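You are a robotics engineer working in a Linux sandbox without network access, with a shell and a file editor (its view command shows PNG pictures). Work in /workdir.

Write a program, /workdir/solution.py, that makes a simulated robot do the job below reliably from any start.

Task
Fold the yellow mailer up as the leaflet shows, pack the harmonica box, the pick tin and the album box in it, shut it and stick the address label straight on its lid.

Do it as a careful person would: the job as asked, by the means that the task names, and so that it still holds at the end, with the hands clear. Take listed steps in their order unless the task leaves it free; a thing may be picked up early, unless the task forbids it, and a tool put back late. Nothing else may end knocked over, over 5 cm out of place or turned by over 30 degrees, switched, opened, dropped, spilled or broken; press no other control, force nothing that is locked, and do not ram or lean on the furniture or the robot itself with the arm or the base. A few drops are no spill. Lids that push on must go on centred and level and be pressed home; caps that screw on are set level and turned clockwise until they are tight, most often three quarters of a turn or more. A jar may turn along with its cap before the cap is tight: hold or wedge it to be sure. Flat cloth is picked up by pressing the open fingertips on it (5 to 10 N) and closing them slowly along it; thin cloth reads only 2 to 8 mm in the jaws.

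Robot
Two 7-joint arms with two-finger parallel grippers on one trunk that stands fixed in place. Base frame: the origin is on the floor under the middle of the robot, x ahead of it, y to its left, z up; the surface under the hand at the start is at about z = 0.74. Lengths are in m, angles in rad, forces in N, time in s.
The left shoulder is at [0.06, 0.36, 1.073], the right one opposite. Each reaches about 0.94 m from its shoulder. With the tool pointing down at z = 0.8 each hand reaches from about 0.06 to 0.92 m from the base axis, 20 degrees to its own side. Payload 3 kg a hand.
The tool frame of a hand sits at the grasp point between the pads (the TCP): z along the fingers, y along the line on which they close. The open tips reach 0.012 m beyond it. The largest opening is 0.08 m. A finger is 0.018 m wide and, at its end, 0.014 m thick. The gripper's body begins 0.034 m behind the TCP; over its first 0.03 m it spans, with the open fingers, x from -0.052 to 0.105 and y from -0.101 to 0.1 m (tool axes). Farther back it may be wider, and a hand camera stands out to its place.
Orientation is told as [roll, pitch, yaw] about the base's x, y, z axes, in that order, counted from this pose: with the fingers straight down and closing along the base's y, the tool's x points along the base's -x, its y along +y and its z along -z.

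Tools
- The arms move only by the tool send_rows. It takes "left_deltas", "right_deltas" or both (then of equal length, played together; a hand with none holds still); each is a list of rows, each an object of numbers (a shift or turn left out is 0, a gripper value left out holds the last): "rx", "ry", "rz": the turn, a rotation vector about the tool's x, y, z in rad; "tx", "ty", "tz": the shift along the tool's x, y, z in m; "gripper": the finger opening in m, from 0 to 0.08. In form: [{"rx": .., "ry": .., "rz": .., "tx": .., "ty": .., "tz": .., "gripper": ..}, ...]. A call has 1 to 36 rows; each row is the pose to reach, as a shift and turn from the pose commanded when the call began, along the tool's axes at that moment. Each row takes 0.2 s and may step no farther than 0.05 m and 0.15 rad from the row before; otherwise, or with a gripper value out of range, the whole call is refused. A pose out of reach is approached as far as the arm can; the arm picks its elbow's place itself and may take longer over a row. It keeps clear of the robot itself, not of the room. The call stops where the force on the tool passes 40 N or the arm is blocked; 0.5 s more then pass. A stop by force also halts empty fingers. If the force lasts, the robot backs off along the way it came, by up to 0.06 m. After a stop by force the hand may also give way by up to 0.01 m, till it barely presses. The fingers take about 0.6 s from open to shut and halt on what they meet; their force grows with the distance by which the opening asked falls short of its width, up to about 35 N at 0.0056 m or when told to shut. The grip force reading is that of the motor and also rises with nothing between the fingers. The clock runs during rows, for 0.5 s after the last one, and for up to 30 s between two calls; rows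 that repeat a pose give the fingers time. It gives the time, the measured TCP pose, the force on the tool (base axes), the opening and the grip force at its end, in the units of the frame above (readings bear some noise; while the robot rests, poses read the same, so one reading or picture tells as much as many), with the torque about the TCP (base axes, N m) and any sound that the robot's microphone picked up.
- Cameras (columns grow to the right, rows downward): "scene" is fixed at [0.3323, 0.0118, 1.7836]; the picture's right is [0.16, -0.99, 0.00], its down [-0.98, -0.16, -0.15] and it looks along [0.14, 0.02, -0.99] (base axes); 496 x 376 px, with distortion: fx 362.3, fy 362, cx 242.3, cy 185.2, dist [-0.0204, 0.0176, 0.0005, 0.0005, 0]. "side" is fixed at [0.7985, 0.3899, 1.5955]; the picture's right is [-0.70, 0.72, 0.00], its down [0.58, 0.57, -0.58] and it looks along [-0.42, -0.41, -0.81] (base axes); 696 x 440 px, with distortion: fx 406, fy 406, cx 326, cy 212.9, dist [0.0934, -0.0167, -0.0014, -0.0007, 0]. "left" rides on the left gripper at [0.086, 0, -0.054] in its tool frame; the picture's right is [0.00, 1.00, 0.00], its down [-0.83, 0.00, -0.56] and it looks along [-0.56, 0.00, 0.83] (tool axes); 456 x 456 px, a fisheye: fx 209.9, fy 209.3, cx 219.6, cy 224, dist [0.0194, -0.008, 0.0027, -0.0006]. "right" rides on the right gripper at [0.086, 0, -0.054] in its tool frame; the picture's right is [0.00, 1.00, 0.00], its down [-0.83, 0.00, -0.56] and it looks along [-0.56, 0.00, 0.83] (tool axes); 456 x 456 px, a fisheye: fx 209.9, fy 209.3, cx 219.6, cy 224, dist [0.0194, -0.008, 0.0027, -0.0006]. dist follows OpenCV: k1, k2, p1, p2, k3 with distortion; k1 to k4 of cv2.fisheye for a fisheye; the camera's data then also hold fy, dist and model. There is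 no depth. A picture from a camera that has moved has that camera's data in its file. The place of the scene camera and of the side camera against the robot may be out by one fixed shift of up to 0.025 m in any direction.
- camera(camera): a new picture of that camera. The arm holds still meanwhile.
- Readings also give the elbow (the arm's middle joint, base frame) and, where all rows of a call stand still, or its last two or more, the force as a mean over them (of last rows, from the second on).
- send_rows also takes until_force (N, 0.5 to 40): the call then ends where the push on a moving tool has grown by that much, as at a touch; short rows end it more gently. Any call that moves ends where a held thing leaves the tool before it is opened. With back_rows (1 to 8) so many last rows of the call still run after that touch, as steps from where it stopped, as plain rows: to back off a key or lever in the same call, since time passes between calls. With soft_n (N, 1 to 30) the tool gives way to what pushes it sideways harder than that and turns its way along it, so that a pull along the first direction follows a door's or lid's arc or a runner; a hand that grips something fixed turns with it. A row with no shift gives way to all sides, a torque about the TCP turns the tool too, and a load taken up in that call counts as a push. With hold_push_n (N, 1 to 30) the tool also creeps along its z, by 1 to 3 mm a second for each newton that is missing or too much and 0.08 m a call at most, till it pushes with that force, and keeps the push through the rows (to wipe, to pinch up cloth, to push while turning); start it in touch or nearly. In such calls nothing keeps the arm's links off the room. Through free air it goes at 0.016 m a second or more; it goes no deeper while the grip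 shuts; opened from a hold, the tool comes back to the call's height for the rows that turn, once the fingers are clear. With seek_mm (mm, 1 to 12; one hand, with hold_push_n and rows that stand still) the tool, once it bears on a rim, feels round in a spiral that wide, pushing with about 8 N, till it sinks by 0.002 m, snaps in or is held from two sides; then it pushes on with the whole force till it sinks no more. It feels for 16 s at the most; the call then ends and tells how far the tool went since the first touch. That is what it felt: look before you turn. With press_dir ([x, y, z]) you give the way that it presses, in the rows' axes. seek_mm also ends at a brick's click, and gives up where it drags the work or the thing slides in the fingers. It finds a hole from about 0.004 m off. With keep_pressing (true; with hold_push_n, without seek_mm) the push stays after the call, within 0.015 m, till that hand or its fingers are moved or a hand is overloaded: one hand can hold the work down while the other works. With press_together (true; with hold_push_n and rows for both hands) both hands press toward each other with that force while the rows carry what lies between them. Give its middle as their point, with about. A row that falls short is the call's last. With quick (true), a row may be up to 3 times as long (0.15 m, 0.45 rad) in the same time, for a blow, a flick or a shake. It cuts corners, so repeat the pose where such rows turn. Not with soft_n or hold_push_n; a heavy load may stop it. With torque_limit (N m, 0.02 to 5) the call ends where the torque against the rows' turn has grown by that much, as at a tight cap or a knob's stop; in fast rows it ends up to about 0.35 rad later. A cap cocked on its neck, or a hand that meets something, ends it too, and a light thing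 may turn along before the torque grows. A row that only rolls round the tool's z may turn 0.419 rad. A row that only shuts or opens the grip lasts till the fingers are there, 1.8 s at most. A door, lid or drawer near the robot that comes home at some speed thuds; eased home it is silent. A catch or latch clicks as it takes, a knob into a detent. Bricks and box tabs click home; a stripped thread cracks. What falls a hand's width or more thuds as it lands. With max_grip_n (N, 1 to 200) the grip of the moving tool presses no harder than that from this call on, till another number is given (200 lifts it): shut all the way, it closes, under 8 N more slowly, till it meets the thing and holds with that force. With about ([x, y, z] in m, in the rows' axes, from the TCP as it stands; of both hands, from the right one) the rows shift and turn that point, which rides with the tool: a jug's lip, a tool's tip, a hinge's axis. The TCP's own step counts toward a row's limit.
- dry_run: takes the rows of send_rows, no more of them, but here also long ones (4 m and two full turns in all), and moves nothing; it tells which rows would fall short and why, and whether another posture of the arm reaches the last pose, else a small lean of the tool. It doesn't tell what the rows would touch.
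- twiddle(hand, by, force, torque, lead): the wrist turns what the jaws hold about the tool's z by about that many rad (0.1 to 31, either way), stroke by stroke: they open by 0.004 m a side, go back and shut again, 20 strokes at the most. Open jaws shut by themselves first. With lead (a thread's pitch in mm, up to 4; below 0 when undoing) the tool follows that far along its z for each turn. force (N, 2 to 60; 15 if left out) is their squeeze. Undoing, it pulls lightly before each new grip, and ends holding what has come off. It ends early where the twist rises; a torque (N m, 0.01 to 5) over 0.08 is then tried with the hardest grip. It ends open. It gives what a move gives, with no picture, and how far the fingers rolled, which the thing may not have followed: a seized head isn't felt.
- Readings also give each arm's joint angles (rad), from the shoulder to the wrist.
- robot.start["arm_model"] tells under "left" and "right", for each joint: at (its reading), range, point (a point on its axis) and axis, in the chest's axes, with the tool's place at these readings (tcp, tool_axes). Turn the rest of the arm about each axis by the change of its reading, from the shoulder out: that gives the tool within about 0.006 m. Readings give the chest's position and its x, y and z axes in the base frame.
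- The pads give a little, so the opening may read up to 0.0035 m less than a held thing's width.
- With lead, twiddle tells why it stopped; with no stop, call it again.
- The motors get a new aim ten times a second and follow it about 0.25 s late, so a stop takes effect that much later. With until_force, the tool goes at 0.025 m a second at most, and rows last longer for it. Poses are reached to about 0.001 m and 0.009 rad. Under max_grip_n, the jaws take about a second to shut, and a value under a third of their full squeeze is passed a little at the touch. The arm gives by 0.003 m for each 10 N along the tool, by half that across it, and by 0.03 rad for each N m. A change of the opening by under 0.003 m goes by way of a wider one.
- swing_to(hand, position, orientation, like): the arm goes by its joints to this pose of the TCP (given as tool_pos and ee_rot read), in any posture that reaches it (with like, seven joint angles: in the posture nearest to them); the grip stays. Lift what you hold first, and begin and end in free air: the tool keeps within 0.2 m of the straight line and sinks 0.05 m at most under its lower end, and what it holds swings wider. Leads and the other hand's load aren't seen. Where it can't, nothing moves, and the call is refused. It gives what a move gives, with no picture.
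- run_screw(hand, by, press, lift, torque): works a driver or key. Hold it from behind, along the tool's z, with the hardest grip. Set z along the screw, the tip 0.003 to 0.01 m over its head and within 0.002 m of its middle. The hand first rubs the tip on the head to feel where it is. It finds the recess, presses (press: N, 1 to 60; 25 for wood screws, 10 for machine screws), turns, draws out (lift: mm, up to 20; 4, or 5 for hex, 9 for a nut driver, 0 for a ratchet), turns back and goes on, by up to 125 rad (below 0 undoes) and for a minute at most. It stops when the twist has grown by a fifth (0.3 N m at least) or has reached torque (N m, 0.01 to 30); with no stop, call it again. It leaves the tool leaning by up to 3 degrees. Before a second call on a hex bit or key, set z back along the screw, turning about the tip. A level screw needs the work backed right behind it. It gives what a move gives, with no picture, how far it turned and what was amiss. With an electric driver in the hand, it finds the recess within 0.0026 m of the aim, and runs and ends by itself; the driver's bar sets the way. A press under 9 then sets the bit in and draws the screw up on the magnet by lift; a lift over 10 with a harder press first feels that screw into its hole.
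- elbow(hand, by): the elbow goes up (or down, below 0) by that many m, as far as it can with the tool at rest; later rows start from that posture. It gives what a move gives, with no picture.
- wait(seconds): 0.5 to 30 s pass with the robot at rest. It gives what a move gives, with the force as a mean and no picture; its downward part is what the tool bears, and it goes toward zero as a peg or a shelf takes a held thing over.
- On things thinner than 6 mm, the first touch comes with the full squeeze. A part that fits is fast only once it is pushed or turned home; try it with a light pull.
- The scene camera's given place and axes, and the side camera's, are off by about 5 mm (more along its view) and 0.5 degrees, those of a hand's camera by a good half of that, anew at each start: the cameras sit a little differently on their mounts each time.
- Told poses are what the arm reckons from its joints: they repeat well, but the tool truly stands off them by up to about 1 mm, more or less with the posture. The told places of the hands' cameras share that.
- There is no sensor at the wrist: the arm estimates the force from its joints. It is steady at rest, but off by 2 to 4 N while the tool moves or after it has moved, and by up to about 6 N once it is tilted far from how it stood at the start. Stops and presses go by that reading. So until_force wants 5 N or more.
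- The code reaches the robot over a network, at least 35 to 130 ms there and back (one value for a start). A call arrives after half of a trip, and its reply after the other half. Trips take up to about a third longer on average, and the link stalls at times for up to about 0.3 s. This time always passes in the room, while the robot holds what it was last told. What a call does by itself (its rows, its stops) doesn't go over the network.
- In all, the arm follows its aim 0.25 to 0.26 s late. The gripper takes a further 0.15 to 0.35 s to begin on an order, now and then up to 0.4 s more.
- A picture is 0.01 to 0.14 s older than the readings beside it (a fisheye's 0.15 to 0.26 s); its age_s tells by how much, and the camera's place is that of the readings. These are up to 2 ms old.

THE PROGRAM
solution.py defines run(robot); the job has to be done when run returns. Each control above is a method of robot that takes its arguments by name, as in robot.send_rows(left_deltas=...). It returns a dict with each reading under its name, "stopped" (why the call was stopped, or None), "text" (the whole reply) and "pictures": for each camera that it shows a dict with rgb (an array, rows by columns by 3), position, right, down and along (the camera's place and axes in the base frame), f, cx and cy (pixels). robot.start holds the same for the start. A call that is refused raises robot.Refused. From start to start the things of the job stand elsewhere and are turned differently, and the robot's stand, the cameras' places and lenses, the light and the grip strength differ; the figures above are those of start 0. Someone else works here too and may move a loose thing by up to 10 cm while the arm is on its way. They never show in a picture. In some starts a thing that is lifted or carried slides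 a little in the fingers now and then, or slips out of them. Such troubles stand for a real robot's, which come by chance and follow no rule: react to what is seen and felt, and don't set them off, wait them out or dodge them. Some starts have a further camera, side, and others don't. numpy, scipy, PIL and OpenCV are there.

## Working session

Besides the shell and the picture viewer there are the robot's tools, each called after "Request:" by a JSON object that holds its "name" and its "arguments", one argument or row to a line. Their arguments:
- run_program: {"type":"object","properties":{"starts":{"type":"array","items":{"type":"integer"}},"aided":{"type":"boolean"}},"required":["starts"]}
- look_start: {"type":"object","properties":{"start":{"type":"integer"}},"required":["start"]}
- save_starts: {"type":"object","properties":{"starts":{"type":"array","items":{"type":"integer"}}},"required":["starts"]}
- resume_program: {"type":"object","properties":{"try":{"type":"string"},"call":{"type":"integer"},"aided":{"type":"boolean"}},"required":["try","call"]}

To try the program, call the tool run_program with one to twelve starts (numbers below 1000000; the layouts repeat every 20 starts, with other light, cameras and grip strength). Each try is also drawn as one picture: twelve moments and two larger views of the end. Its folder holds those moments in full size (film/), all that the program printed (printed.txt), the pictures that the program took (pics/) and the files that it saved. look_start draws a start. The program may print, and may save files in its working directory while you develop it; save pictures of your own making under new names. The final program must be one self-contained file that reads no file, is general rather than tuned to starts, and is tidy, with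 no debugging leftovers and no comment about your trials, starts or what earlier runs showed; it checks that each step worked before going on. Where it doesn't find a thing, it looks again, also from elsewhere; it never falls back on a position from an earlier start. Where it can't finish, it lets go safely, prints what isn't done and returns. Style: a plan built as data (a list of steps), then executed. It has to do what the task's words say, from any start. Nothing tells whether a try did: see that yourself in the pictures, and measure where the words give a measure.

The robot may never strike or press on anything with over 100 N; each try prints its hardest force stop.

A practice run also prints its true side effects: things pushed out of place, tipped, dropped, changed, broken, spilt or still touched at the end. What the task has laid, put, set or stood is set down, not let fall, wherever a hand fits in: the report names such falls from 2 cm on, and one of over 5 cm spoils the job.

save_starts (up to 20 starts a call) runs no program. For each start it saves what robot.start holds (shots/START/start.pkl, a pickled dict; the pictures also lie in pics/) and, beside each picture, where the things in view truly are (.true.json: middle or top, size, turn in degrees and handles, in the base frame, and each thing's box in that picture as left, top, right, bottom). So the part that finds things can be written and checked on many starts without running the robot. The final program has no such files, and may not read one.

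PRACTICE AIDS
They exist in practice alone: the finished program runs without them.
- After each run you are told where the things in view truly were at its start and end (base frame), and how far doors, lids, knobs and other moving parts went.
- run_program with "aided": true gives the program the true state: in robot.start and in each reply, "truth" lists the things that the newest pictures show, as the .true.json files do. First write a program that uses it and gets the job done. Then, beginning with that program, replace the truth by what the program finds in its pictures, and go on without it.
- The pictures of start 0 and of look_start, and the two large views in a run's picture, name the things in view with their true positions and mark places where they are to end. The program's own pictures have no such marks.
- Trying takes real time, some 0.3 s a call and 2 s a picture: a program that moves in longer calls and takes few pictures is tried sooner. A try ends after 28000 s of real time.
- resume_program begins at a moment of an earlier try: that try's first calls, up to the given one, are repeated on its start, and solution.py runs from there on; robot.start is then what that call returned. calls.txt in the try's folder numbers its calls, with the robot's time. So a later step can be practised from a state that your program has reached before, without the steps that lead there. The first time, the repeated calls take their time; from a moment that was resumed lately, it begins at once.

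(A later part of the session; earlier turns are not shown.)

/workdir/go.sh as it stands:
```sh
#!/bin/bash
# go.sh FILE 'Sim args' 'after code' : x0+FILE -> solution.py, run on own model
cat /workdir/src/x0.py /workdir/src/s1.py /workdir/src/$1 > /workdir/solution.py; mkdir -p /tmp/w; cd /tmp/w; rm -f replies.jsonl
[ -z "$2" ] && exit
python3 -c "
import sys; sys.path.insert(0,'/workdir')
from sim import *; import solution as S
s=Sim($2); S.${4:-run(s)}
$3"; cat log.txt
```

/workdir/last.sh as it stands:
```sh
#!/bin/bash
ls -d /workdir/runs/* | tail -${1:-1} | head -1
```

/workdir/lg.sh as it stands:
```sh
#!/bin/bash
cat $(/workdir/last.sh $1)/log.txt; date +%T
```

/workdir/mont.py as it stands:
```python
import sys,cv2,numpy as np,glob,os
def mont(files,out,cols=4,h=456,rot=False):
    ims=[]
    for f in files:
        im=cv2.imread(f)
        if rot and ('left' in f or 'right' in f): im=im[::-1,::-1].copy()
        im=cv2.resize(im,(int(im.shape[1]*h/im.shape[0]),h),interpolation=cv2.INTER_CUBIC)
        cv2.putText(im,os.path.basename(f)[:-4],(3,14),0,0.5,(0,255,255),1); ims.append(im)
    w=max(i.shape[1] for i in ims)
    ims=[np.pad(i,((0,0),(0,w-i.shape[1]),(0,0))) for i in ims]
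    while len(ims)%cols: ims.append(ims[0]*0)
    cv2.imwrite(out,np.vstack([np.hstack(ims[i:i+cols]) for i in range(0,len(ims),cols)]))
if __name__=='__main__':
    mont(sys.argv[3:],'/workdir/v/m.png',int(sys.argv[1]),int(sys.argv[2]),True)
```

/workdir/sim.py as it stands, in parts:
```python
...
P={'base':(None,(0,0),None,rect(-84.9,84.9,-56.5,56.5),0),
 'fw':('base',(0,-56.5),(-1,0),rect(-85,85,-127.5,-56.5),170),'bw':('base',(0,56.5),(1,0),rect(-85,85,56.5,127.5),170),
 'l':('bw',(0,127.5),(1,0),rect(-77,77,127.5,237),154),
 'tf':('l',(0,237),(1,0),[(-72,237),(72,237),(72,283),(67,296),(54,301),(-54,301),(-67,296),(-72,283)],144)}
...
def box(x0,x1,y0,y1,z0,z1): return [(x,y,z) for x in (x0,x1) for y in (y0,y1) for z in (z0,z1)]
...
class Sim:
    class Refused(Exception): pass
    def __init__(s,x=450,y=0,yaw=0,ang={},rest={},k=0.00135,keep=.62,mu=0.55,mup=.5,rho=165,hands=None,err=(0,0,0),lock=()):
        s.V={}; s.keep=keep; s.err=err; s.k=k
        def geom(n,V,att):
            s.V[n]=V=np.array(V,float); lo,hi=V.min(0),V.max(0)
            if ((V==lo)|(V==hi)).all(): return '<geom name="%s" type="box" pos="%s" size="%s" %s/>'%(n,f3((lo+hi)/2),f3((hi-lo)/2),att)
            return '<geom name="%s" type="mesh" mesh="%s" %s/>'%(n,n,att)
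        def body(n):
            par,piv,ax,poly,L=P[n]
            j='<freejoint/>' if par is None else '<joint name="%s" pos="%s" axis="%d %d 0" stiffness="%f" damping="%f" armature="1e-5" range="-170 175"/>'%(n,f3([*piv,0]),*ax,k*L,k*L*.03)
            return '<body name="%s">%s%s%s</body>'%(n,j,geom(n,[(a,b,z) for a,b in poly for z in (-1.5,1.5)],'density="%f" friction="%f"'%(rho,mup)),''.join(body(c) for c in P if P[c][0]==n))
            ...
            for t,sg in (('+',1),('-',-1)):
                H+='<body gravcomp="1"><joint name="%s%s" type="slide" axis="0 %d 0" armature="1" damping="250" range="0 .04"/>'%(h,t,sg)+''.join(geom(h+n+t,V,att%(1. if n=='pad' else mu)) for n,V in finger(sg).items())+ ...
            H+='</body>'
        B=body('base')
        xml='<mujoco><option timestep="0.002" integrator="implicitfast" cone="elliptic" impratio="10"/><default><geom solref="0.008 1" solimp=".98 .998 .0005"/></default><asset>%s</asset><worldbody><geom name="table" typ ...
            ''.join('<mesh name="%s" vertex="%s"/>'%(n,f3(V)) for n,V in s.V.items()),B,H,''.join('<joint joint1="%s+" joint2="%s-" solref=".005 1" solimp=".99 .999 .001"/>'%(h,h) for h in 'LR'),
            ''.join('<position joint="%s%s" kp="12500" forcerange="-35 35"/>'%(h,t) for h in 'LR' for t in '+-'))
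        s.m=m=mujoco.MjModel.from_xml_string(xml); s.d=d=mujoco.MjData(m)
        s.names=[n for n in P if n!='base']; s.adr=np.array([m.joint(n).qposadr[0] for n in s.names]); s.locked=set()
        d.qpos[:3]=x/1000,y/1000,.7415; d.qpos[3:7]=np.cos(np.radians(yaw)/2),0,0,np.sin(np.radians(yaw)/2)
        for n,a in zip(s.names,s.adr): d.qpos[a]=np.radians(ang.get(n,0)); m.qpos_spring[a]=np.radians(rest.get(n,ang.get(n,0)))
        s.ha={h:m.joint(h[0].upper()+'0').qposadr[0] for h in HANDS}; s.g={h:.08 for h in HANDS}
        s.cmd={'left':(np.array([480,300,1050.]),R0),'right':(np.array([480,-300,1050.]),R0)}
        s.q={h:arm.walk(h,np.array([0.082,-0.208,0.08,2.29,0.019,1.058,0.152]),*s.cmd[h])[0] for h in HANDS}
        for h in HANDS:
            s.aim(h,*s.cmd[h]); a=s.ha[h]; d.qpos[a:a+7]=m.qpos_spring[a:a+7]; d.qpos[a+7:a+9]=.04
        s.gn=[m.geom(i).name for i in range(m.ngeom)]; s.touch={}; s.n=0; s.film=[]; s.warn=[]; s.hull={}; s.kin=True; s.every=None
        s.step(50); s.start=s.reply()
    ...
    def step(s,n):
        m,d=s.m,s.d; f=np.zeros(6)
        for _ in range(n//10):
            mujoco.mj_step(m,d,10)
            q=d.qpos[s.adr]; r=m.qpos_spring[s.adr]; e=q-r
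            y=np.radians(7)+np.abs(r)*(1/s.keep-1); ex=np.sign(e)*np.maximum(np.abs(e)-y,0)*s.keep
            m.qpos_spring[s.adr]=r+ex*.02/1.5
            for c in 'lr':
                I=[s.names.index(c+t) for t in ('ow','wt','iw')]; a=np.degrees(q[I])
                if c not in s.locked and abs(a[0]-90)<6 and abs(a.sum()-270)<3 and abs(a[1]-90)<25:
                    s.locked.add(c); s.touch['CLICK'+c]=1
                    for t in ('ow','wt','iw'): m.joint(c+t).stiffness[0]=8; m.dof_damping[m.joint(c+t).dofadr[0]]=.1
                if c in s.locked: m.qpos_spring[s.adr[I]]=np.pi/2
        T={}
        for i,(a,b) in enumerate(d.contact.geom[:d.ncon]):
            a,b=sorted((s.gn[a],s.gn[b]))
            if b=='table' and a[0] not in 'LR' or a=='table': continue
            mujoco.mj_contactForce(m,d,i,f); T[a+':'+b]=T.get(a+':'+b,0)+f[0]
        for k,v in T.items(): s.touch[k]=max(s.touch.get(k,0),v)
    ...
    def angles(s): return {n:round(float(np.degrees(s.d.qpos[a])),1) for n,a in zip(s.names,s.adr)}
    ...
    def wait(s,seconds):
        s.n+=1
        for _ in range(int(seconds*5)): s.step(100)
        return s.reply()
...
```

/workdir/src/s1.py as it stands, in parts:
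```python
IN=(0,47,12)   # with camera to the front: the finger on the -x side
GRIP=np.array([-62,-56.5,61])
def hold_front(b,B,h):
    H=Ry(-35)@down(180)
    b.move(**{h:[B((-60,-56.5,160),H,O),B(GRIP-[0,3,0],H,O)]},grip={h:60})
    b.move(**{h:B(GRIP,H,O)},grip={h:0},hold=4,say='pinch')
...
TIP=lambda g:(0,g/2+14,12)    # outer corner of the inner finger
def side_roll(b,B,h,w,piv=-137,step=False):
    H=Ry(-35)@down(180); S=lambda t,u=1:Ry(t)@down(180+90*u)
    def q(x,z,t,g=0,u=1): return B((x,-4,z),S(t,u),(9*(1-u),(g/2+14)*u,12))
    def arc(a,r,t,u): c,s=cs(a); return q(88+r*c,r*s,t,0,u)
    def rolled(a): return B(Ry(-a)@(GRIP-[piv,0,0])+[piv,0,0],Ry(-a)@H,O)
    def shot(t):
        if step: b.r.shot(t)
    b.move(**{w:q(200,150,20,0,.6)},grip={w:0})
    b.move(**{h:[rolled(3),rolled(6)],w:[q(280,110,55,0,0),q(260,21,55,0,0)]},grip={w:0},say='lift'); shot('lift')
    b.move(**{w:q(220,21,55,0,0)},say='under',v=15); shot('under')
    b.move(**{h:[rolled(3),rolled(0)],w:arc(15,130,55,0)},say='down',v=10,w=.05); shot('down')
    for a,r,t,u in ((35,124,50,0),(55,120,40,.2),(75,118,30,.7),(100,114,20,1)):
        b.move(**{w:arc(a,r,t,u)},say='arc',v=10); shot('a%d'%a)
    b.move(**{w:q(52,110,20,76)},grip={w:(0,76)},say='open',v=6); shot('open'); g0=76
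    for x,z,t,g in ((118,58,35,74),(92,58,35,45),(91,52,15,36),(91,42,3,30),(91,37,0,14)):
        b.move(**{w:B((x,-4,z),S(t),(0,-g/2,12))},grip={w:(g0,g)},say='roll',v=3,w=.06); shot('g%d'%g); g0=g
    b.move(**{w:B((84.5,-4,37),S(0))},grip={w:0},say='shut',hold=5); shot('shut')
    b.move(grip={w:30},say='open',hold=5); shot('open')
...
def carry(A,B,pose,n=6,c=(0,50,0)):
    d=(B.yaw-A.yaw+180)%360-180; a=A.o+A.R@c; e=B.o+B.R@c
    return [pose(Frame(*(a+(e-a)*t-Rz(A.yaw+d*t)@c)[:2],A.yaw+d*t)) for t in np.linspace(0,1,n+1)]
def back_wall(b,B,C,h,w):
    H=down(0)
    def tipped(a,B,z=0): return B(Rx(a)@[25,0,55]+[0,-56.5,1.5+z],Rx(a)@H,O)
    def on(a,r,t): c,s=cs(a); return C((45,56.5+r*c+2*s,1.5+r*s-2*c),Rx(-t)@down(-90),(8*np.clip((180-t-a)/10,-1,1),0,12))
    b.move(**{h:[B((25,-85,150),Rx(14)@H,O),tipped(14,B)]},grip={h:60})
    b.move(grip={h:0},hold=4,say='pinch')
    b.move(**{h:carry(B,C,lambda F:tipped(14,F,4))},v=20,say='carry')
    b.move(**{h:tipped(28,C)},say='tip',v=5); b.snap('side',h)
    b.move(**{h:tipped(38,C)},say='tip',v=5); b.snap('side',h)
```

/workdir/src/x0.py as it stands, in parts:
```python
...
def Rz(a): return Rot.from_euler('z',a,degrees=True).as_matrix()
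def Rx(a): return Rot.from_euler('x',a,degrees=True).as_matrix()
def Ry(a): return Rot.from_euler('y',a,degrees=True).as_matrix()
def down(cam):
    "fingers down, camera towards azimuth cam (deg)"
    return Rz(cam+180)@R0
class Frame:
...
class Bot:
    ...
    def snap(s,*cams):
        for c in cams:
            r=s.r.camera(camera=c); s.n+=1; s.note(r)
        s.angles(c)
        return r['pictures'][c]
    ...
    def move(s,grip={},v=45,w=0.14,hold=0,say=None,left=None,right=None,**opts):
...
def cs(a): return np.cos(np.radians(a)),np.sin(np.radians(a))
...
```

```bash
cd /workdir
python3 - <<'E'
s=open('/workdir/sim.py').read()
a=s.index("            y=np.radians(7)"); b=s.index("            for c in 'lr':")
s=s[:a]+'''            s.top=np.maximum(s.top,np.abs(q)); k=s.k*s.L*(.21/s.top)**.9
            ex=np.sign(q)*np.maximum((s.keep-.1)*np.abs(q)-.075,0)-r
            m.qpos_spring[s.adr]=r+np.where(ex*q>0,ex,0)*.02/1.5
            m.jnt_stiffness[s.jid]=k; m.dof_frictionloss[s.dof]=k*.1*s.top*(s.top>.22); m.dof_damping[s.dof]=k*.03
'''+s[b:]
s=s.replace("""                    for t in ('ow','wt','iw'): m.joint(c+t).stiffness[0]=8; m.dof_damping[m.joint(c+t).dofadr[0]]=.1
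""","").replace("m.qpos_spring[s.adr[I]]=np.pi/2","m.qpos_spring[s.adr[I]]=np.pi/2; m.jnt_stiffness[s.jid[I]]=8; m.dof_damping[s.dof[I]]=.1")
s=s.replace("k=0.00135","k=0.0065").replace("s.locked=set()","s.locked=set(lock)")
s=s.replace("m.qpos_spring[a]=np.radians(rest.get(n,ang.get(n,0)))","m.qpos_spring[a]=np.radians(ang.get(n,0))*.83\n        s.jid=np.array([m.joint(n).id for n in s.names]); s.dof=m.jnt_dofadr[s.jid]; s.L=np.array([P[n][4] for n in s.names]); s.top=np.maximum(.21,np.abs(d.qpos[s.adr])/.58)")
s=s.replace('armature="1e-5"','armature="2e-5" solreffriction="0.004 1" solimpfriction=".9999 .9999 .001"')
open('/workdir/sim.py','w').write(s)
s=open('/workdir/src/s1.py').read()
s=s[:s.index('def back_wall')]+'''def leaning(B,roll=0,z=0,piv=-236):
    R=Ry(-roll); return B(R@(Rx(14)@[25,0,55]+[-piv,-56.5,1.5])+[piv,0,z],R@Rx(14)@down(0),O)
def fetch(b,B,C,h):
    b.move(**{h:[B((25,-85,150),Rx(14)@down(0),O),leaning(B)]},grip={h:60})
    b.move(grip={h:0},hold=4,say='pinch')
    b.move(**{h:carry(B,C,lambda F:leaning(F,0,4))},v=20,say='carry')
def back_wall(b,C,h,w,to=143):
    def on(a,r,t): c,s=cs(a); return C((45,56.5+r*c+1.5*s,1.5+r*s-1.5*c),Rx(-t)@down(-90),(8.5*np.clip((180-t-a)/10,-1,1),0,12))
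    b.move(**{w:on(40,330,0)},grip={w:0})
    b.move(**{h:[leaning(C,7),leaning(C,15)],w:[on(20,300,45),on(4,265,52)]},v=25,say='roll')
    b.move(**{w:[on(4.3,232,52),on(7,222,52)]},v=8,say='under'); b.snap('side')
    b.move(**{h:[leaning(C,7),leaning(C)]},v=10,say='down')
    b.move(grip={h:60},hold=3); H=Ry(22)@down(0); ht=(8,0,12)
    b.move(**{h:[leaning(C,z=70),C((172,0,110),H,ht),C((172,0,20),H,ht)]},grip={h:76},v=30)
    b.move(**{h:C((172,0,-3),H,ht)},v=2,say='hold'); b.snap('side')
    b.move(**{w:[on(*t) for t in ((15,220,52),(30,218,50),(45,215,48),(60,205,48),(75,170,48),(85,150,50),(95,110,52),(100,60,52))]},v=15,say='arc'); b.snap('side')
    b.move(**{w:[on(a,60,45) for a in np.linspace(112,to,4)]},v=6,say='over'); b.wait(6); b.snap('side')
    b.move(**{w:[on(120,60,50),on(100,60,52),on(90,130,52),on(75,170,50),on(55,280,30)]},v=15,say='off'); b.snap('side')
'''
open('/workdir/src/s1.py','w').write(s)
E
cat > src/e6.py <<'E'
def run(robot,sim=False):
    b=Bot(robot); b.snap('left'); C=b.F=Frame(450,-10,180)
    if sim: fetch(b,b.box(),C,'left')
    else: b.cmd['left']=leaning(C,0,4)
    back_wall(b,C,'left','right')
E
./go.sh e6.py "x=450,y=-10,yaw=180,ang=dict(fw=75)" "s.sheet([(20,15)],3,c=(0,80,110),W=480,Hh=260,sel=[1,2,3,4,5],sc=.9)" "run(s,1)" | cut -c1-220 | grep -v '#'
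```

```text
3 pinch l e(0,0,1) F(0,0,2) g2 fw=76 {}
4 carry l e(0,0,0) F(0,0,0) g2 fw=75 box=(450,-10,2)/-180/1 {}
6 roll l e(0,0,0) F(0,0,0) g2 r e(0,0,0) F(0,0,0) g-1 fw=70 liw=1 low=2 lwt=1 box=(458,-10,55)/-180/15 {}
7 under r e(0,0,0) F(0,1,0) g-1 bw=2 l=2 tf=1 box=(459,-9,54)/-180/15 {Rtip+:tf: 0.5, Rshank+:tf: 1.6}
9 down l e(-1,0,1) F(-2,0,3) g2 bw=4 fw=79 liw=0 low=0 lwt=0 l=3 box=(452,-10,3)/-180/3 {Rshank+:tf: 1.3, Rshank-:tf: 0.8}
10 None l e(0,0,0) F(0,0,0) g60 bw=1 fw=75 l=1 box=(452,-9,6)/-180/6 {Rshank-:tf: 0.2}
11 None l e(0,0,0) F(0,0,0) g76  {Rshank-:tf: 0.2}
12 hold l e(0,0,5) F(0,0,16) g76 bw=6 l=5 riw=1 tf=2 box=(452,-9,0)/-180/0 {Rshank-:tf: 0.4, Ltip-:riw: 8.1, Rshank+:tf: 0.3, Ltip+:riw: 8.0}
14 arc r e(0,1,1) F(0,3,2) g-1 bw=97 l=8 rwt=-1 tf=0 box=(452,-8,0)/-179/0 {Rshank+:tf: 0.6, Rshank-:tf: 0.9, Ltip+:riw: 8.6, Ltip-:riw: 8.7, Rtip+:tf: 0.6, Rtip-:tf: 4.2, Rpad+:tf: 7.8, Rpad-:tf: 11.5, Rtip+:l: 0.5, Rti
16 over r e(0,1,1) F(0,4,2) g-1 bw=140 lbe=-6 rbe=-6 box=(452,-5,0)/-178/0 {Rtip-:bw: 4.7, Ltip+:riw: 8.0, Ltip-:riw: 8.3, rbe:row: 13.2, lbe:low: 13.2}
19 off r e(0,0,0) F(0,0,0) g-1 bw=80 lbe=0 l=6 rbe=0 {Rtip-:bw: 3.0, rbe:row: 10.0, lbe:low: 10.0, Ltip+:riw: 8.2, Ltip-:riw: 8.3, Rtip-:l: 0.8, Rcam:tf: 0.2}
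```

View /workdir/v/m.png

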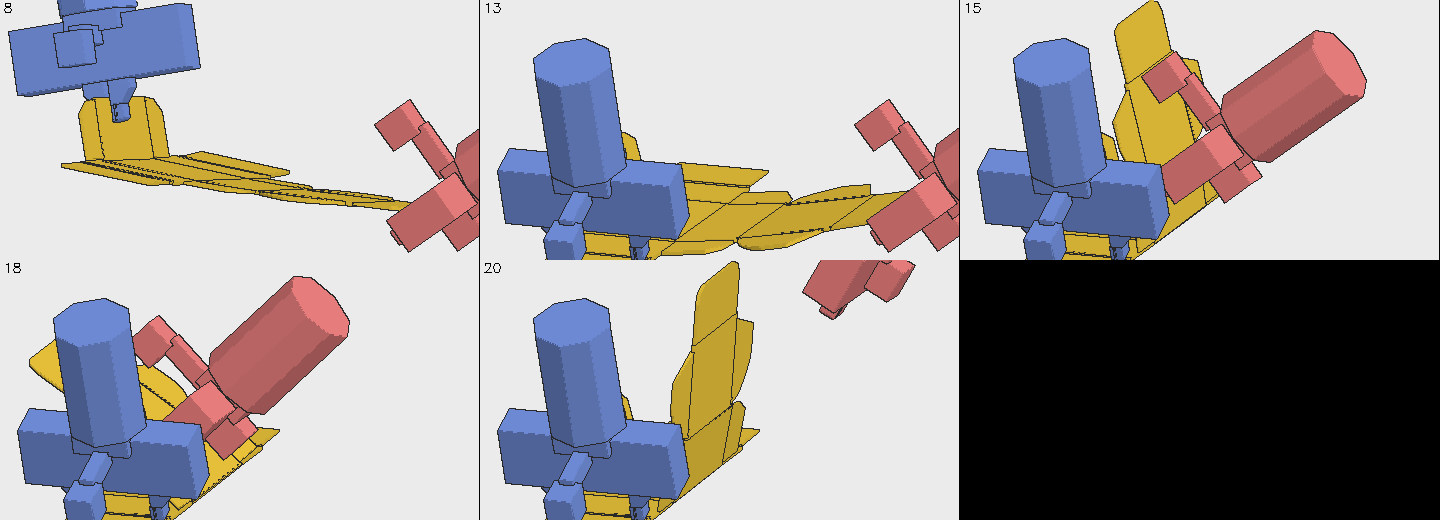

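Request:
{"name": "resume_program", "arguments": {
  "try": "015_start0",
  "call": 27,
  "aided": true
}}

```text
start 0: the program ran to its end; ended at 113 s after 17 calls; force stops 0; side effects: order box right inner is still touched; picture: runs/017_start0/film.png
truly, at the start (base frame, m): yellow mailer middle [0.486, 0.079, 0.742], turned 138.0 degrees; harmonica box middle [0.305, -0.247, 0.75], turned 3.0 degrees; yellow mailer inside top [0.483, 0.076, 0.743], turned 138.0 degrees; pick tin middle [0.629, -0.18, 0.748], turned 91.0 degrees; album box middle [0.439, -0.325, 0.748], turned 93.0 degrees; address label middle [0.527, 0.345, 0.815], turned -90.0 degrees; yellow mailer right front ear middle [0.465, 0.22, 0.742], turned to -0.0 degrees (shut 90.0, open 0.0); yellow mailer front wall middle [0.548, 0.147, 0.742], turned to -0.0 degrees (shut 90.0, open 0.0); yellow mailer right outer wall middle [0.394, 0.162, 0.742], turned to 0.0 degrees (shut 90.0, open 0.0); label feeder middle [0.566, 0.345, 0.777], turned -90.0 degrees; yellow mailer right wall top middle [0.365, 0.188, 0.742], turned to -0.0 degrees (shut 90.0, open 0.0); yellow mailer right inner wall middle [0.337, 0.214, 0.742], turned to -0.0 degrees (shut 90.0, open 0.0); yellow mailer right back ear middle [0.344, 0.086, 0.742], turned to -0.0 degrees (shut 90.0, open 0.0); yellow mailer left front ear middle [0.628, 0.072, 0.742], turned to -0.0 degrees (shut 90.0, open 0.0); yellow mailer back wall middle [0.424, 0.011, 0.742], turned to -0.0 degrees (shut 90.0, open 0.0); yellow mailer left outer wall middle [0.578, -0.004, 0.742], turned to 0.0 degrees (shut 90.0, open 0.0)
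truly, at the end (base frame, m): yellow mailer middle [0.449, -0.001, 0.742], turned -179.0 degrees; harmonica box middle [0.63, -0.28, 0.75], turned 90.0 degrees; yellow mailer inside top [0.449, -0.005, 0.743], turned -179.0 degrees; pick tin middle [0.629, -0.18, 0.748], turned 91.0 degrees; album box middle [0.71, -0.27, 0.748], turned 90.0 degrees; address label middle [0.527, 0.345, 0.815], turned -90.0 degrees; yellow mailer right wall top middle [0.286, -0.003, 0.741], turned to -0.8 degrees (shut 90.0, open 0.0); yellow mailer right inner wall middle [0.248, -0.004, 0.741], turned to 0.8 degrees (shut 90.0, open 0.0); yellow mailer right outer wall middle [0.325, -0.003, 0.742], turned to -0.0 degrees (shut 90.0, open 0.0); yellow mailer right back ear middle [0.34, -0.089, 0.757], turned to 0.3 degrees (shut 90.0, open 0.0); yellow mailer right front ear middle [0.337, 0.071, 0.771], turned to -0.0 degrees (shut 90.0, open 0.0); yellow mailer right lid wing middle [0.347, -0.102, 0.825], turned to -3.2 degrees (shut 90.0, open 0.0); yellow mailer back wall middle [0.45, -0.089, 0.758], turned to 27.5 degrees (shut 90.0, open 0.0); yellow mailer front wall middle [0.448, 0.073, 0.772], turned to 59.6 degrees (shut 90.0, open 0.0); yellow mailer tuck flap middle [0.45, -0.067, 0.905], turned to -1.2 degrees (shut 90.0, open 0.0); yellow mailer lid middle [0.45, -0.099, 0.825], turned to 85.2 degrees (shut 90.0, open 0.0)
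truly, parts that move: yellow mailer right front ear turns from 90 (shut) to 0 (open) degrees: -0 at the start, -0 to -0 on the way, -0 at the end; yellow mailer front wall turns from 90 (shut) to 0 (open) degrees: -0 at the start, -0 to 80.8 on the way, 59.6 at the end; yellow mailer right outer wall turns from 90 (shut) to 0 (open) degrees: 0 at the start, -0.2 to 0.3 on the way, -0 at the end; yellow mailer right wall top turns from 90 (shut) to 0 (open) degrees: -0 at the start, -0.8 to -0 on the way, -0.8 at the end; yellow mailer right inner wall turns from 90 (shut) to 0 (open) degrees: -0 at the start, -0 to 0.8 on the way, 0.8 at the end; yellow mailer right back ear turns from 90 (shut) to 0 (open) degrees: -0 at the start, -0 to 0.3 on the way, 0.3 at the end; yellow mailer left front ear turns from 90 (shut) to 0 (open) degrees: -0 at the start, -0 to -0 on the way, 0 at the end; yellow mailer back wall turns from 90 (shut) to 0 (open) degrees: -0 at the start, -0 to 56.5 on the way, 27.5 at the end
```

```bash
cd /workdir && ./lg.sh; python3 mont.py 3 300 $(ls $(./last.sh)/pics/*side.png | tail -5)
```

```text
  # 1 left fw=74 box=(449,-10,2)/180/2
3 roll l e(0,0,1) F(-1,0,-1) g2 r e(-1,1,0) F(1,-3,1) g0 fw=69 low=2 box=(457,-9,56)/-180/16 
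4 under r e(-1,0,0) F(1,1,-2) g0 bw=2 fw=71 l=2 
  # 5 side bw=2 fw=71 low=2 l=2 box=(457,-9,56)/-180/16
6 down l e(1,0,0) F(-1,-1,1) g2 fw=81 low=0 box=(449,-10,4)/180/4 
9 hold l e(0,0,6) F(-1,-5,20) g77 bw=5 fw=75 llw=1 l=5 tf=1 box=(449,-2,0)/-180/0 
  # 10 side bw=5 fw=75 llw=1 l=5 tf=1 box=(449,-2,0)/-180/0
11 arc r e(-1,2,5) F(6,2,18) g0 bw=12 l=138 rlw=-3 box=(449,-2,0)/-179/0 
  # 12 side bw=11 fw=75 llw=1 l=138 rlw=-3 tf=1 box=(449,-2,0)/-179/0
13 over r e(-1,8,7) F(3,12,26) g0 bw=56 fw=45 rlw=-13 tf=-7 
  # 15 side bw=56 fw=45 llw=1 l=139 rlw=-12 tf=-7 box=(449,-1,0)/-179/0
16 off r e(0,0,0) F(1,-1,0) g0 bw=28 fw=60 l=85 rlw=-3 tf=-1 
  # 17 side bw=28 fw=60 llw=1 l=85 rlw=-3 tf=-1 box=(449,-1,0)/-179/0
15:09:43
```

View /workdir/v/m.png

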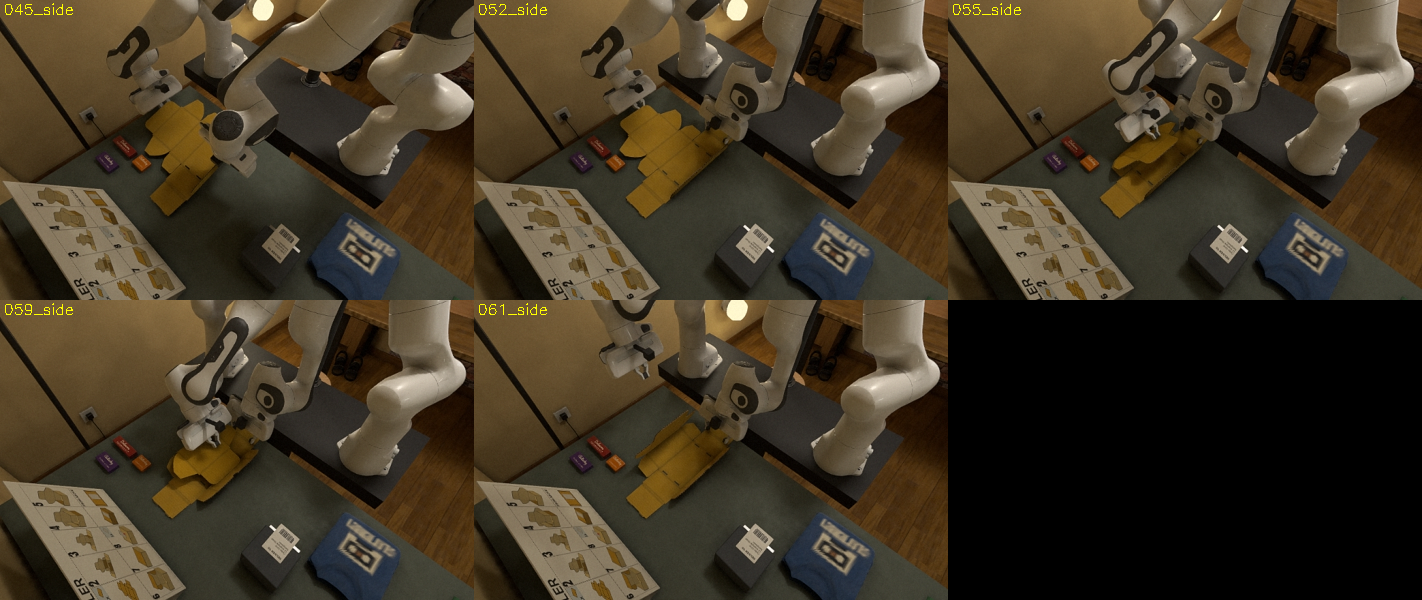

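```bash
cd /workdir
python3 - <<'E'
s=open('/workdir/src/s1.py').read()
s=s[:s.index('def back_wall')]+'''def crease_back(b,C,h,w,to=80):
    H=Rx(-50)@down(-90); ht=(-8,0,12)
    def swung(a): c,s=cs(a); return C(Rx(14-a*.2)@[25,0,55]+[0,56.5-113*c,1.5+113*s],Rx(14-a*.2)@down(0),O)
    b.move(**{h:swung(0),w:C((0,260,200),down(-100))},grip={w:70})
    b.move(**{w:[C((0,170,100),H,ht),C((0,88,10),H,ht)]},v=30)
    b.move(**{w:C((0,88,-3),H,ht)},v=2,say='hold')
    b.move(**{h:[swung(a) for a in np.linspace(0,to,8)]},v=8,say='swing'); b.wait(4); b.snap('side')
    b.move(**{h:[swung(a) for a in np.linspace(to,35,4)]},v=10,say='back')
    b.move(**{w:[C((0,88,30),H,ht),C((0,130,130),H,ht),C((0,200,220),H,ht)]},v=15,say='off')
    b.move(**{h:[swung(a) for a in np.linspace(35,0,4)]},v=10,say='down'); b.snap('side')
def back_wall(b,C,h,w,to=145):
    def on(a,r,t): c,s=cs(a); return C((45,56.5+r*c+1.5*s,1.5+r*s-1.5*c),Rx(-t)@down(-90),(8.5*np.clip((180-t-a)/10,-1,1),0,12))
    b.move(grip={h:60},hold=3); H=Ry(22)@down(0); ht=(8,0,12)
    b.move(**{h:[leaning(C,z=70),C((172,0,110),H,ht),C((172,0,12),H,ht)],w:[on(35,310,60),on(15,290,70),on(13,240,72)]},grip={h:76,w:0},v=30)
    b.move(**{h:C((172,0,-3),H,ht)},v=2,say='hold'); b.snap('side')
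    for t in ((25,205,75),(40,170,78),(55,135,78),(72,125,78),(85,62,72),(100,60,55)): b.move(**{w:on(*t)},v=15,say='arc')
    b.move(**{w:[on(a,60,45) for a in np.linspace(112,to,4)]},v=6,say='over'); b.wait(6); b.snap('side')
    b.move(**{w:[on(120,60,50),on(100,60,60),on(75,75,75),on(60,170,70),on(55,280,30)]},v=15,say='off'); b.snap('side')
'''
open('/workdir/src/s1.py','w').write(s)
E
sed -i "s/    back_wall(b,C/    crease_back(b,C,'left','right'); back_wall(b,C/" src/e6.py
./go.sh e6.py "x=450,y=-10,yaw=180,ang=dict(fw=75)" "" "run(s,1)" | sed 's/Ltip.:riw: [0-9.]*,\? \?//g' | cut -c1-200 | grep -v '#'
```

```text
3 pinch l e(0,0,1) F(0,0,2) g2 fw=76 {}
4 carry l e(0,0,0) F(0,0,0) g2 fw=75 box=(450,-10,2)/-180/1 {}
7 hold r e(0,0,6) F(0,0,17) g70 fw=76 box=(450,-10,0)/-180/0 {Rpad+:bw: 7.3, Rpad-:bw: 7.3, Rtip+:bw: 1.1, Rtip-:bw: 1.1}
8 swing l e(0,-1,0) F(0,-3,0) g2 bw=79 fw=14 box=(450,-56,55)/-180/79 {Rpad+:bw: 7.3, Rtip+:bw: 1.1, Rpad-:bw: 7.3, Rtip-:bw: 1.1, KIN: ((3, 8, 6, 25), np.float64(0.0))}
11 back l e(0,0,0) F(0,0,0) g2 bw=35 fw=48 box=(450,-21,32)/-180/35 {Rpad+:bw: 7.3, Rtip+:bw: 1.1, Rpad-:bw: 7.3, Rtip-:bw: 1.1, KIN: ((3, 8, 6, 0), np.float64(0.0))}
12 off r e(0,0,0) F(0,0,0) g70 box=(450,-20,32)/-180/35 {Rpad+:bw: 4.3, Rpad-:bw: 4.3}
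13 down l e(0,0,1) F(0,1,2) g2 fw=76 box=(450,-11,0)/-180/0 {}
17 hold l e(0,0,5) F(0,0,16) g76 fw=75 riw=1 rwt=-1 {}
19 arc r e(0,0,0) F(0,0,0) g-1  {}
20 arc r e(0,0,0) F(0,1,0) g-1 bw=39 l=1 box=(450,-10,0)/-180/0 {Rtip+:l: 0.2, Rpad+:l: 0.2, Rpad-:l: 0.4}
21 arc r e(0,1,1) F(0,3,2) g-1 bw=55 l=0 tf=-4 {Rpad+:l: 1.1, Rpad-:l: 2.4, Rcam:tf: 1.8}
22 arc r e(0,2,2) F(-1,5,7) g-1 bw=72 l=-2 tf=-35 box=(450,-9,0)/-180/0 {Rpad-:l: 3.3, Rcam:tf: 10.5, Rpad+:l: 1.5, Rtip+:l: 1.1, Rtip-:l: 3.0, Rstalk:tf: 9.6}
23 arc r e(0,1,2) F(0,3,5) g-1 bw=83 l=1 tf=-132 {Rcam:tf: 10.4, Rstalk:tf: 7.5, Rtip-:bw: 0.2}
24 arc r e(0,0,2) F(1,1,5) g-1 bw=98 l=3 tf=-136 {Rtip-:bw: 0.4, Rcam:tf: 5.2, }
25 over r e(0,2,1) F(0,5,2) g-1 bw=142 lbe=-8 l=0 rbe=-8 tf=-72 box=(450,-7,0)/-179/0 {Rtip-:bw: 4.8, Rcam:tf: 4.4, Rtip+:bw: 0.8, rbe:row: 16.9, lbe:low: 17.0}
28 off r e(0,0,0) F(0,0,0) g-1 bw=80 lbe=0 rbe=0 tf=-57 {Rtip-:bw: 3.2, rbe:row: 14.2, lbe:low: 14.2, Rcam:tf: 0.9}
```

```bash
cd /workdir && python3 - <<'E'
s=open('/workdir/src/s1.py').read()
s=s.replace("((25,205,75),(40,170,78),(55,135,78),(72,125,78),(85,62,72),(100,60,55))","((25,205,75),(42,172,78),(60,170,78),(78,170,78),(84,64,75),(100,60,57))")
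s=s.replace("on(75,75,75),on(60,170,70),on(55,280,30)","on(82,66,75),on(76,190,78),on(62,290,40)").replace("to=80","to=72").replace("14-a*.2","14")
open('/workdir/src/s1.py','w').write(s)
E
./go.sh e6.py "x=450,y=-10,yaw=180,ang=dict(fw=75)" "" "run(s,1)" | sed 's/Ltip.:riw: [0-9.]*,\? \?//g' | cut -c1-170 | grep -E 'KIN|cam|stalk|over|FORCE'
```

```text
25 over r e(0,2,1) F(0,5,2) g-1 bw=142 lbe=-7 rbe=-7 box=(450,-6,0)/-179/0 {Rtip+:bw: 0.4, Rtip-:bw: 4.8, lbe:low: 16.6, rbe:row: 16.7}
```

Request:
{"name": "resume_program", "arguments": {
  "try": "015_start0",
  "call": 27,
  "aided": true
}}

```text
start 0: the program ran to its end; ended at 135 s after 26 calls; force stops 0; side effects: order box right inner is still touched; picture: runs/018_start0/film.png
truly, at the start (base frame, m): yellow mailer middle [0.486, 0.079, 0.742], turned 138.0 degrees; harmonica box middle [0.305, -0.247, 0.75], turned 3.0 degrees; yellow mailer inside top [0.483, 0.076, 0.743], turned 138.0 degrees; pick tin middle [0.629, -0.18, 0.748], turned 91.0 degrees; album box middle [0.439, -0.325, 0.748], turned 93.0 degrees; address label middle [0.527, 0.345, 0.815], turned -90.0 degrees; yellow mailer right front ear middle [0.465, 0.22, 0.742], turned to -0.0 degrees (shut 90.0, open 0.0); yellow mailer front wall middle [0.548, 0.147, 0.742], turned to -0.0 degrees (shut 90.0, open 0.0); yellow mailer right outer wall middle [0.394, 0.162, 0.742], turned to 0.0 degrees (shut 90.0, open 0.0); label feeder middle [0.566, 0.345, 0.777], turned -90.0 degrees; yellow mailer right wall top middle [0.365, 0.188, 0.742], turned to -0.0 degrees (shut 90.0, open 0.0); yellow mailer right inner wall middle [0.337, 0.214, 0.742], turned to -0.0 degrees (shut 90.0, open 0.0); yellow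 mailer right back ear middle [0.344, 0.086, 0.742], turned to -0.0 degrees (shut 90.0, open 0.0); yellow mailer left front ear middle [0.628, 0.072, 0.742], turned to -0.0 degrees (shut 90.0, open 0.0); yellow mailer back wall middle [0.424, 0.011, 0.742], turned to -0.0 degrees (shut 90.0, open 0.0); yellow mailer left outer wall middle [0.578, -0.004, 0.742], turned to 0.0 degrees (shut 90.0, open 0.0)
truly, at the end (base frame, m): yellow mailer middle [0.45, -0.002, 0.742], turned -177.0 degrees; harmonica box middle [0.63, -0.28, 0.75], turned 90.0 degrees; yellow mailer inside top [0.45, -0.006, 0.743], turned -177.0 degrees; pick tin middle [0.629, -0.18, 0.748], turned 91.0 degrees; album box middle [0.71, -0.27, 0.748], turned 90.0 degrees; address label middle [0.527, 0.345, 0.815], turned -90.0 degrees; yellow mailer right wall top middle [0.287, -0.011, 0.741], turned to -0.8 degrees (shut 90.0, open 0.0); yellow mailer right inner wall middle [0.249, -0.013, 0.741], turned to 0.9 degrees (shut 90.0, open 0.0); yellow mailer right outer wall middle [0.326, -0.009, 0.741], turned to -0.0 degrees (shut 90.0, open 0.0); yellow mailer right back ear middle [0.343, -0.071, 0.775], turned to -0.9 degrees (shut 90.0, open 0.0); yellow mailer right front ear middle [0.335, 0.074, 0.763], turned to -0.0 degrees (shut 90.0, open 0.0); yellow mailer tuck flap middle [0.455, -0.097, 0.951], turned to 0.0 degrees (shut 90.0, open 0.0); yellow mailer right lid wing middle [0.351, -0.087, 0.865], turned to 0.4 degrees (shut 90.0, open 0.0); yellow mailer back wall middle [0.453, -0.065, 0.777], turned to 79.1 degrees (shut 90.0, open 0.0); yellow mailer front wall middle [0.445, 0.081, 0.764], turned to 39.9 degrees (shut 90.0, open 0.0); yellow mailer lid middle [0.454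, -0.082, 0.865], turned to 0.5 degrees (shut 90.0, open 0.0)
truly, parts that move: yellow mailer right front ear turns from 90 (shut) to 0 (open) degrees: -0 at the start, -0 to -0 on the way, -0 at the end; yellow mailer front wall turns from 90 (shut) to 0 (open) degrees: -0 at the start, -0 to 76 on the way, 39.9 at the end; yellow mailer right outer wall turns from 90 (shut) to 0 (open) degrees: 0 at the start, -1.9 to 1.5 on the way, -0 at the end; yellow mailer right wall top turns from 90 (shut) to 0 (open) degrees: -0 at the start, -0.8 to 0.7 on the way, -0.8 at the end; yellow mailer right inner wall turns from 90 (shut) to 0 (open) degrees: -0 at the start, -0 to 1.2 on the way, 0.9 at the end; yellow mailer right back ear turns from 90 (shut) to 0 (open) degrees: -0 at the start, -7.8 to 0.5 on the way, -0.9 at the end; yellow mailer left front ear turns from 90 (shut) to 0 (open) degrees: -0 at the start, -0 to -0 on the way, -0 at the end; yellow mailer back wall turns from 90 (shut) to 0 (open) degrees: -0 at the start, -0 to 140 on the way, 79.1 at the end
```

```bash
cd /workdir && ./lg.sh
```

```text
  # 1 left fw=74 box=(449,-10,2)/180/2
4 hold r e(-1,0,7) F(6,0,21) g70 fw=76 box=(450,-10,0)/-180/0 
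5 swing l e(0,-1,-1) F(-4,-2,-4) g2 bw=71 fw=6 low=1 box=(450,-48,54)/-180/71 
  # 7 side bw=71 fw=6 low=1 box=(450,-48,54)/-180/71
8 back l e(0,1,0) F(-2,1,1) g2 bw=35 fw=41 row=2 box=(450,-20,32)/-180/35 
9 off r e(0,0,0) F(0,-2,-2) g70 box=(449,-20,34)/180/35 
10 down l e(0,1,0) F(0,0,2) g2 bw=31 fw=76 box=(449,-11,0)/180/0 
  # 11 side bw=31 fw=75 box=(449,-11,0)/180/0
14 hold l e(0,0,6) F(-1,-3,20) g76 fw=40 low=0 row=0 box=(450,-13,0)/-180/0 
  # 15 side bw=31 fw=40 box=(450,-13,0)/-180/0
16 arc r e(0,0,0) F(1,0,0) g0  
17 arc r e(0,0,-1) F(2,-1,0) g0 bw=42 l=1 box=(449,-10,0)/-179/0 
18 arc r e(0,0,0) F(-1,-3,0) g0 bw=58 l=4 riw=1 row=-2 box=(449,-10,2)/-179/0 
19 arc r e(0,0,-1) F(-1,2,-1) g0 bw=75 l=6 box=(449,-11,2)/-179/0 
20 arc r e(0,0,0) F(0,0,1) g0 bw=85 l=0 row=0 box=(449,-11,0)/-179/0 
21 arc r e(-1,2,0) F(1,2,0) g0 bw=100 
22 over r e(-2,4,1) F(-3,8,3) g0 bw=139 lbe=-4 l=1 rbe=-4 box=(450,-2,0)/-177/0 
  # 24 side bw=140 fw=40 lbe=-8 l=1 rbe=-8 box=(450,-2,0)/-177/0
25 off r e(0,0,0) F(0,-3,0) g0 bw=79 rbe=-1 
  # 26 side bw=79 fw=40 lbe=-8 box=(450,-2,0)/-177/0
15:16:02
```

```bash
cd /workdir
python3 - <<'E'
s=open('/workdir/sim.py').read()
s=s.replace("(s.keep-.1)*np.abs(q)-.075","s.keep*np.abs(q)-.092").replace("keep=.62","keep=.56").replace("k*.1*s.top","k*.058*s.top")
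s=s.replace("r+np.where(ex*q>0,ex,0)*.02/1.5","r+(np.where(ex*q>0,ex,0)-np.maximum(r-1.5*np.abs(q)-.09,0))*.02/1.5").replace("*.83","*.9")
open('/workdir/sim.py','w').write(s)
s=open('/workdir/src/s1.py').read()
a=s.index('def hold_front'); b=s.index('TIP=')
s=s[:a]+'''def gripped(B,a=0,z=0): return B(Rx(a)@(GRIP-[0,-56.5,1.5])+[0,-56.5,1.5+z],Rx(a)@Ry(-35)@down(180),O)
def hold_front(b,B,h,a=18):
    b.move(**{h:[gripped(B,a,100),gripped(B,a)]},grip={h:60},v=30)
    b.move(grip={h:0},hold=4,say='pinch')
def front_ear(b,B,h,w,to=158):
    S=Rx(8)@down(-90)
    def p(e,r=40,z=53): c,s=cs(e); return B((85+r*c+11*s,-56.5+r*s-11*c,z),S,IN)
    b.move(**{w:[p(-25,z=130),p(-25)],h:gripped(B)},grip={w:80})
    b.move(**{w:[p(e) for e in np.linspace(-10,to,8)]},v=8,say='ear'); b.wait(5); b.snap('side')
    b.move(**{w:[p(to-25),p(to-50),p(to-75),p(to-75,z=130)]},v=10,say='off')
def back_ear(b,B,h,w,to=165):
    def p(e,r=44,z=12):
        c,s=cs(e); t=np.clip((e+10)/70,0,1)
        return B((85+r*c+11*s,56.5-r*s+11*c+.2*z,z),Rz(-90*t)@Ry(38-21*t)@down(0),IN)
    b.move(**{w:[p(-30,130,130),p(-30,100,46),p(-30,48,46)]},grip={w:80},say='in')
    b.move(**{w:[p(0,48,46),p(20,47,47),p(40,44,47),p(62,44,45)],h:gripped(B,25)},v=8,say='a')
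    b.move(**{w:[p(e) for e in np.linspace(75,to,5)]},v=8,say='ear'); b.wait(5); b.snap('side')
    b.move(**{w:[p(to-25),p(to-50),p(to-80),p(to-80,60,130)]},v=10,say='off')
def right_back(b,B,w):
    def p(y,x=72,z=58): return B((x,y,z),Rz(55)@Ry(45)@down(0))
    b.move(**{w:[B((190,20,150),down(-20)),p(110,150,90),p(100)]},grip={w:0},v=30)
    b.move(**{w:p(68)},v=6,say='right',hold=3); b.snap('side')
    b.move(**{w:[p(100),p(110,150,90),B((190,20,150),down(-20))]},v=10,say='off')
'''+s[b:]
s=s.replace("[rolled(3),rolled(6)]","[rolled(4),rolled(8)]").replace("piv=-137","piv=-236")
s=s.replace("np.linspace(35,0,4)]},v=10,say='down'); b.snap('side')","""np.linspace(35,0,4)]+[C(Rx(a)@[25,0,55]+[0,-56.5,1.5],Rx(a)@down(0),O) for a in (0,-15,-33)]},v=10,say='down'); b.wait(4)
    b.move(**{h:[C(Rx(a)@[25,0,55]+[0,-56.5,1.5],Rx(a)@down(0),O) for a in (-15,0,14)]},v=10)""")
s=s.replace("[on(a,60,45) for a in np.linspace(112,to,4)]","[on(a,r,45) for a,r in np.linspace((112,67),(to,53),4)]").replace("(100,60,57)","(100,65,57)")
s=s.replace("    for t in ((25,205,75)","    b.move(**{w:[on(*t) for t in ((25,205,75)").replace("): b.move(**{w:on(*t)},v=15,say='arc')",")]},v=15,say='arc')")
open('/workdir/src/s1.py','w').write(s)
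E
cat > src/e3.py <<'E'
def run(robot):
    b=Bot(robot); B=b.F=b.box(); b.angles(); h,w='left','right'
    hold_front(b,B,h); back_ear(b,B,h,w); front_ear(b,B,h,w); right_back(b,B,w); side_roll(b,B,h,w)
E
./go.sh e3.py "x=480,y=30,yaw=-60,ang=dict(fw=70,bw=83)" "s.sheet([(-90,89),(0,10)],6,c=(30,0,90),W=260,Hh=260,sc=.8)" | cut -c1-190 | grep -v '#'
```

```text
1 None l e(0,0,0) F(0,0,0) g60  {KIN: ((272, 8, 8, 10), np.float64(41.6))}
2 pinch l e(0,0,0) F(0,0,1) g2 bw=72 fw=72 {KIN: ((290, 4, 5, 0), np.float64(41.6))}
3 in r e(0,0,0) F(0,0,0) g80  {}
4 a l e(-1,0,0) F(-3,0,1) g2 r e(1,0,0) F(2,0,1) g80 bw=86 fw=65 rbe=60 box=(479,32,0)/-59/0 {Rtip+:rbe: 3.4, KIN: ((117, 8, 5, 18), np.float64(46.8))}
5 ear r e(70,-16,16) F(4,0,8) g80 bw=92 rbe=63 box=(479,35,0)/-58/0 {Rtip+:rbe: 3.0, Rshank+:rbe: 37.2, rbe:row: 38.4}
   >> ['FORCE STOP right row 4']
8 off r e(-3,0,-3) F(0,0,0) g80 bw=67 rbe=50 box=(478,33,0)/-60/0 {Rshank+:rbe: 11.4, Rcam:rfe: 33.1, Rtip+:rbe: 1.7, Rbody:rbe: 0.7}
9 None l e(-2,0,0) F(0,0,1) g2 r e(-2,0,-3) F(0,0,0) g80 fw=90 {KIN: ((120, 8, 8, 5), np.float64(47.7))}
10 ear r e(-1,1,-3) F(2,2,0) g80 rfe=158 box=(477,33,0)/-60/0 {Rtip+:rfe: 2.9, Rshank+:rfe: 4.0}
13 off r e(-3,0,-3) F(0,0,0) g80 rfe=92 box=(478,33,0)/-60/0 {Rtip+:rfe: 1.3, Rshank+:rfe: 0.8}
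14 None r e(16,10,11) F(4,3,5) g-1 bw=92 l=-19 rlw=-55 box=(468,35,0)/-60/0 {Rblock:rlw: 48.9, base:rfe: 10.5, rbe:row: 54.1, KIN: ((122, 8, 8, 0), np.float64(11.0))}
   >> ['FORCE STOP right row 22']
15 right r e(12,28,14) F(4,6,7) g-1 bw=93 fw=91 rlw=-58 row=-1 box=(458,33,0)/-62/0 {Rblock:rlw: 42.5, rbe:row: 52.4, base:rfe: 17.1, lbe:low: 9.3, KIN: ((147, 8, 8, 4), np.float64(7.8))}
   >> ['FORCE STOP right row 4']
17 off r e(-2,-3,-3) F(0,0,0) g-1 bw=79 fw=89 l=-9 rlw=-26 row=0 box=(462,37,0)/-60/0 {Rblock:rlw: 22.1, rbe:row: 24.9, KIN: ((156, 8, 8, 1), np.float64(10.7))}
19 lift l e(-13,-12,1) F(0,0,0) g2 r e(-1,-2,-2) F(0,0,0) g-1 bw=77 fw=81 liw=2 low=2 lwt=2 box=(460,40,22)/-60/10 {KIN: ((276, 8, 8, 0), np.float64(123.4))}
20 under r e(-1,-2,-3) F(0,0,0) g-1 box=(459,40,20)/-60/11 {}
21 down l e(-13,-12,1) F(-1,0,2) g2 r e(-1,-2,-3) F(0,0,0) g-1 fw=90 liw=0 low=0 lwt=0 box=(462,38,1)/-60/1 {KIN: ((278, 8, 8, 3), np.float64(69.8))}
22 arc r e(-2,-2,-3) F(0,0,0) g-1 box=(462,37,0)/-60/0 {}
23 arc r e(-2,-2,-3) F(0,0,0) g-1  {}
24 arc r e(-2,-2,-3) F(0,0,0) g-1 box=(462,37,0)/-60/1 {}
25 arc r e(-2,-2,-3) F(0,0,0) g-1  {}
26 open r e(-2,-2,-3) F(0,0,0) g76  {}
27 roll r e(-2,-2,-3) F(0,0,0) g74  {}
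28 roll r e(-2,-2,-3) F(0,0,0) g45  {}
29 roll r e(-2,-2,-3) F(0,0,0) g36  {}
30 roll r e(-2,-2,-3) F(0,0,0) g30  {}
31 roll r e(-2,-2,-3) F(0,0,0) g14  {}
32 shut r e(-2,-2,-3) F(0,0,0) g-1  {}
33 open r e(-2,-2,-3) F(0,0,0) g30  {}
```

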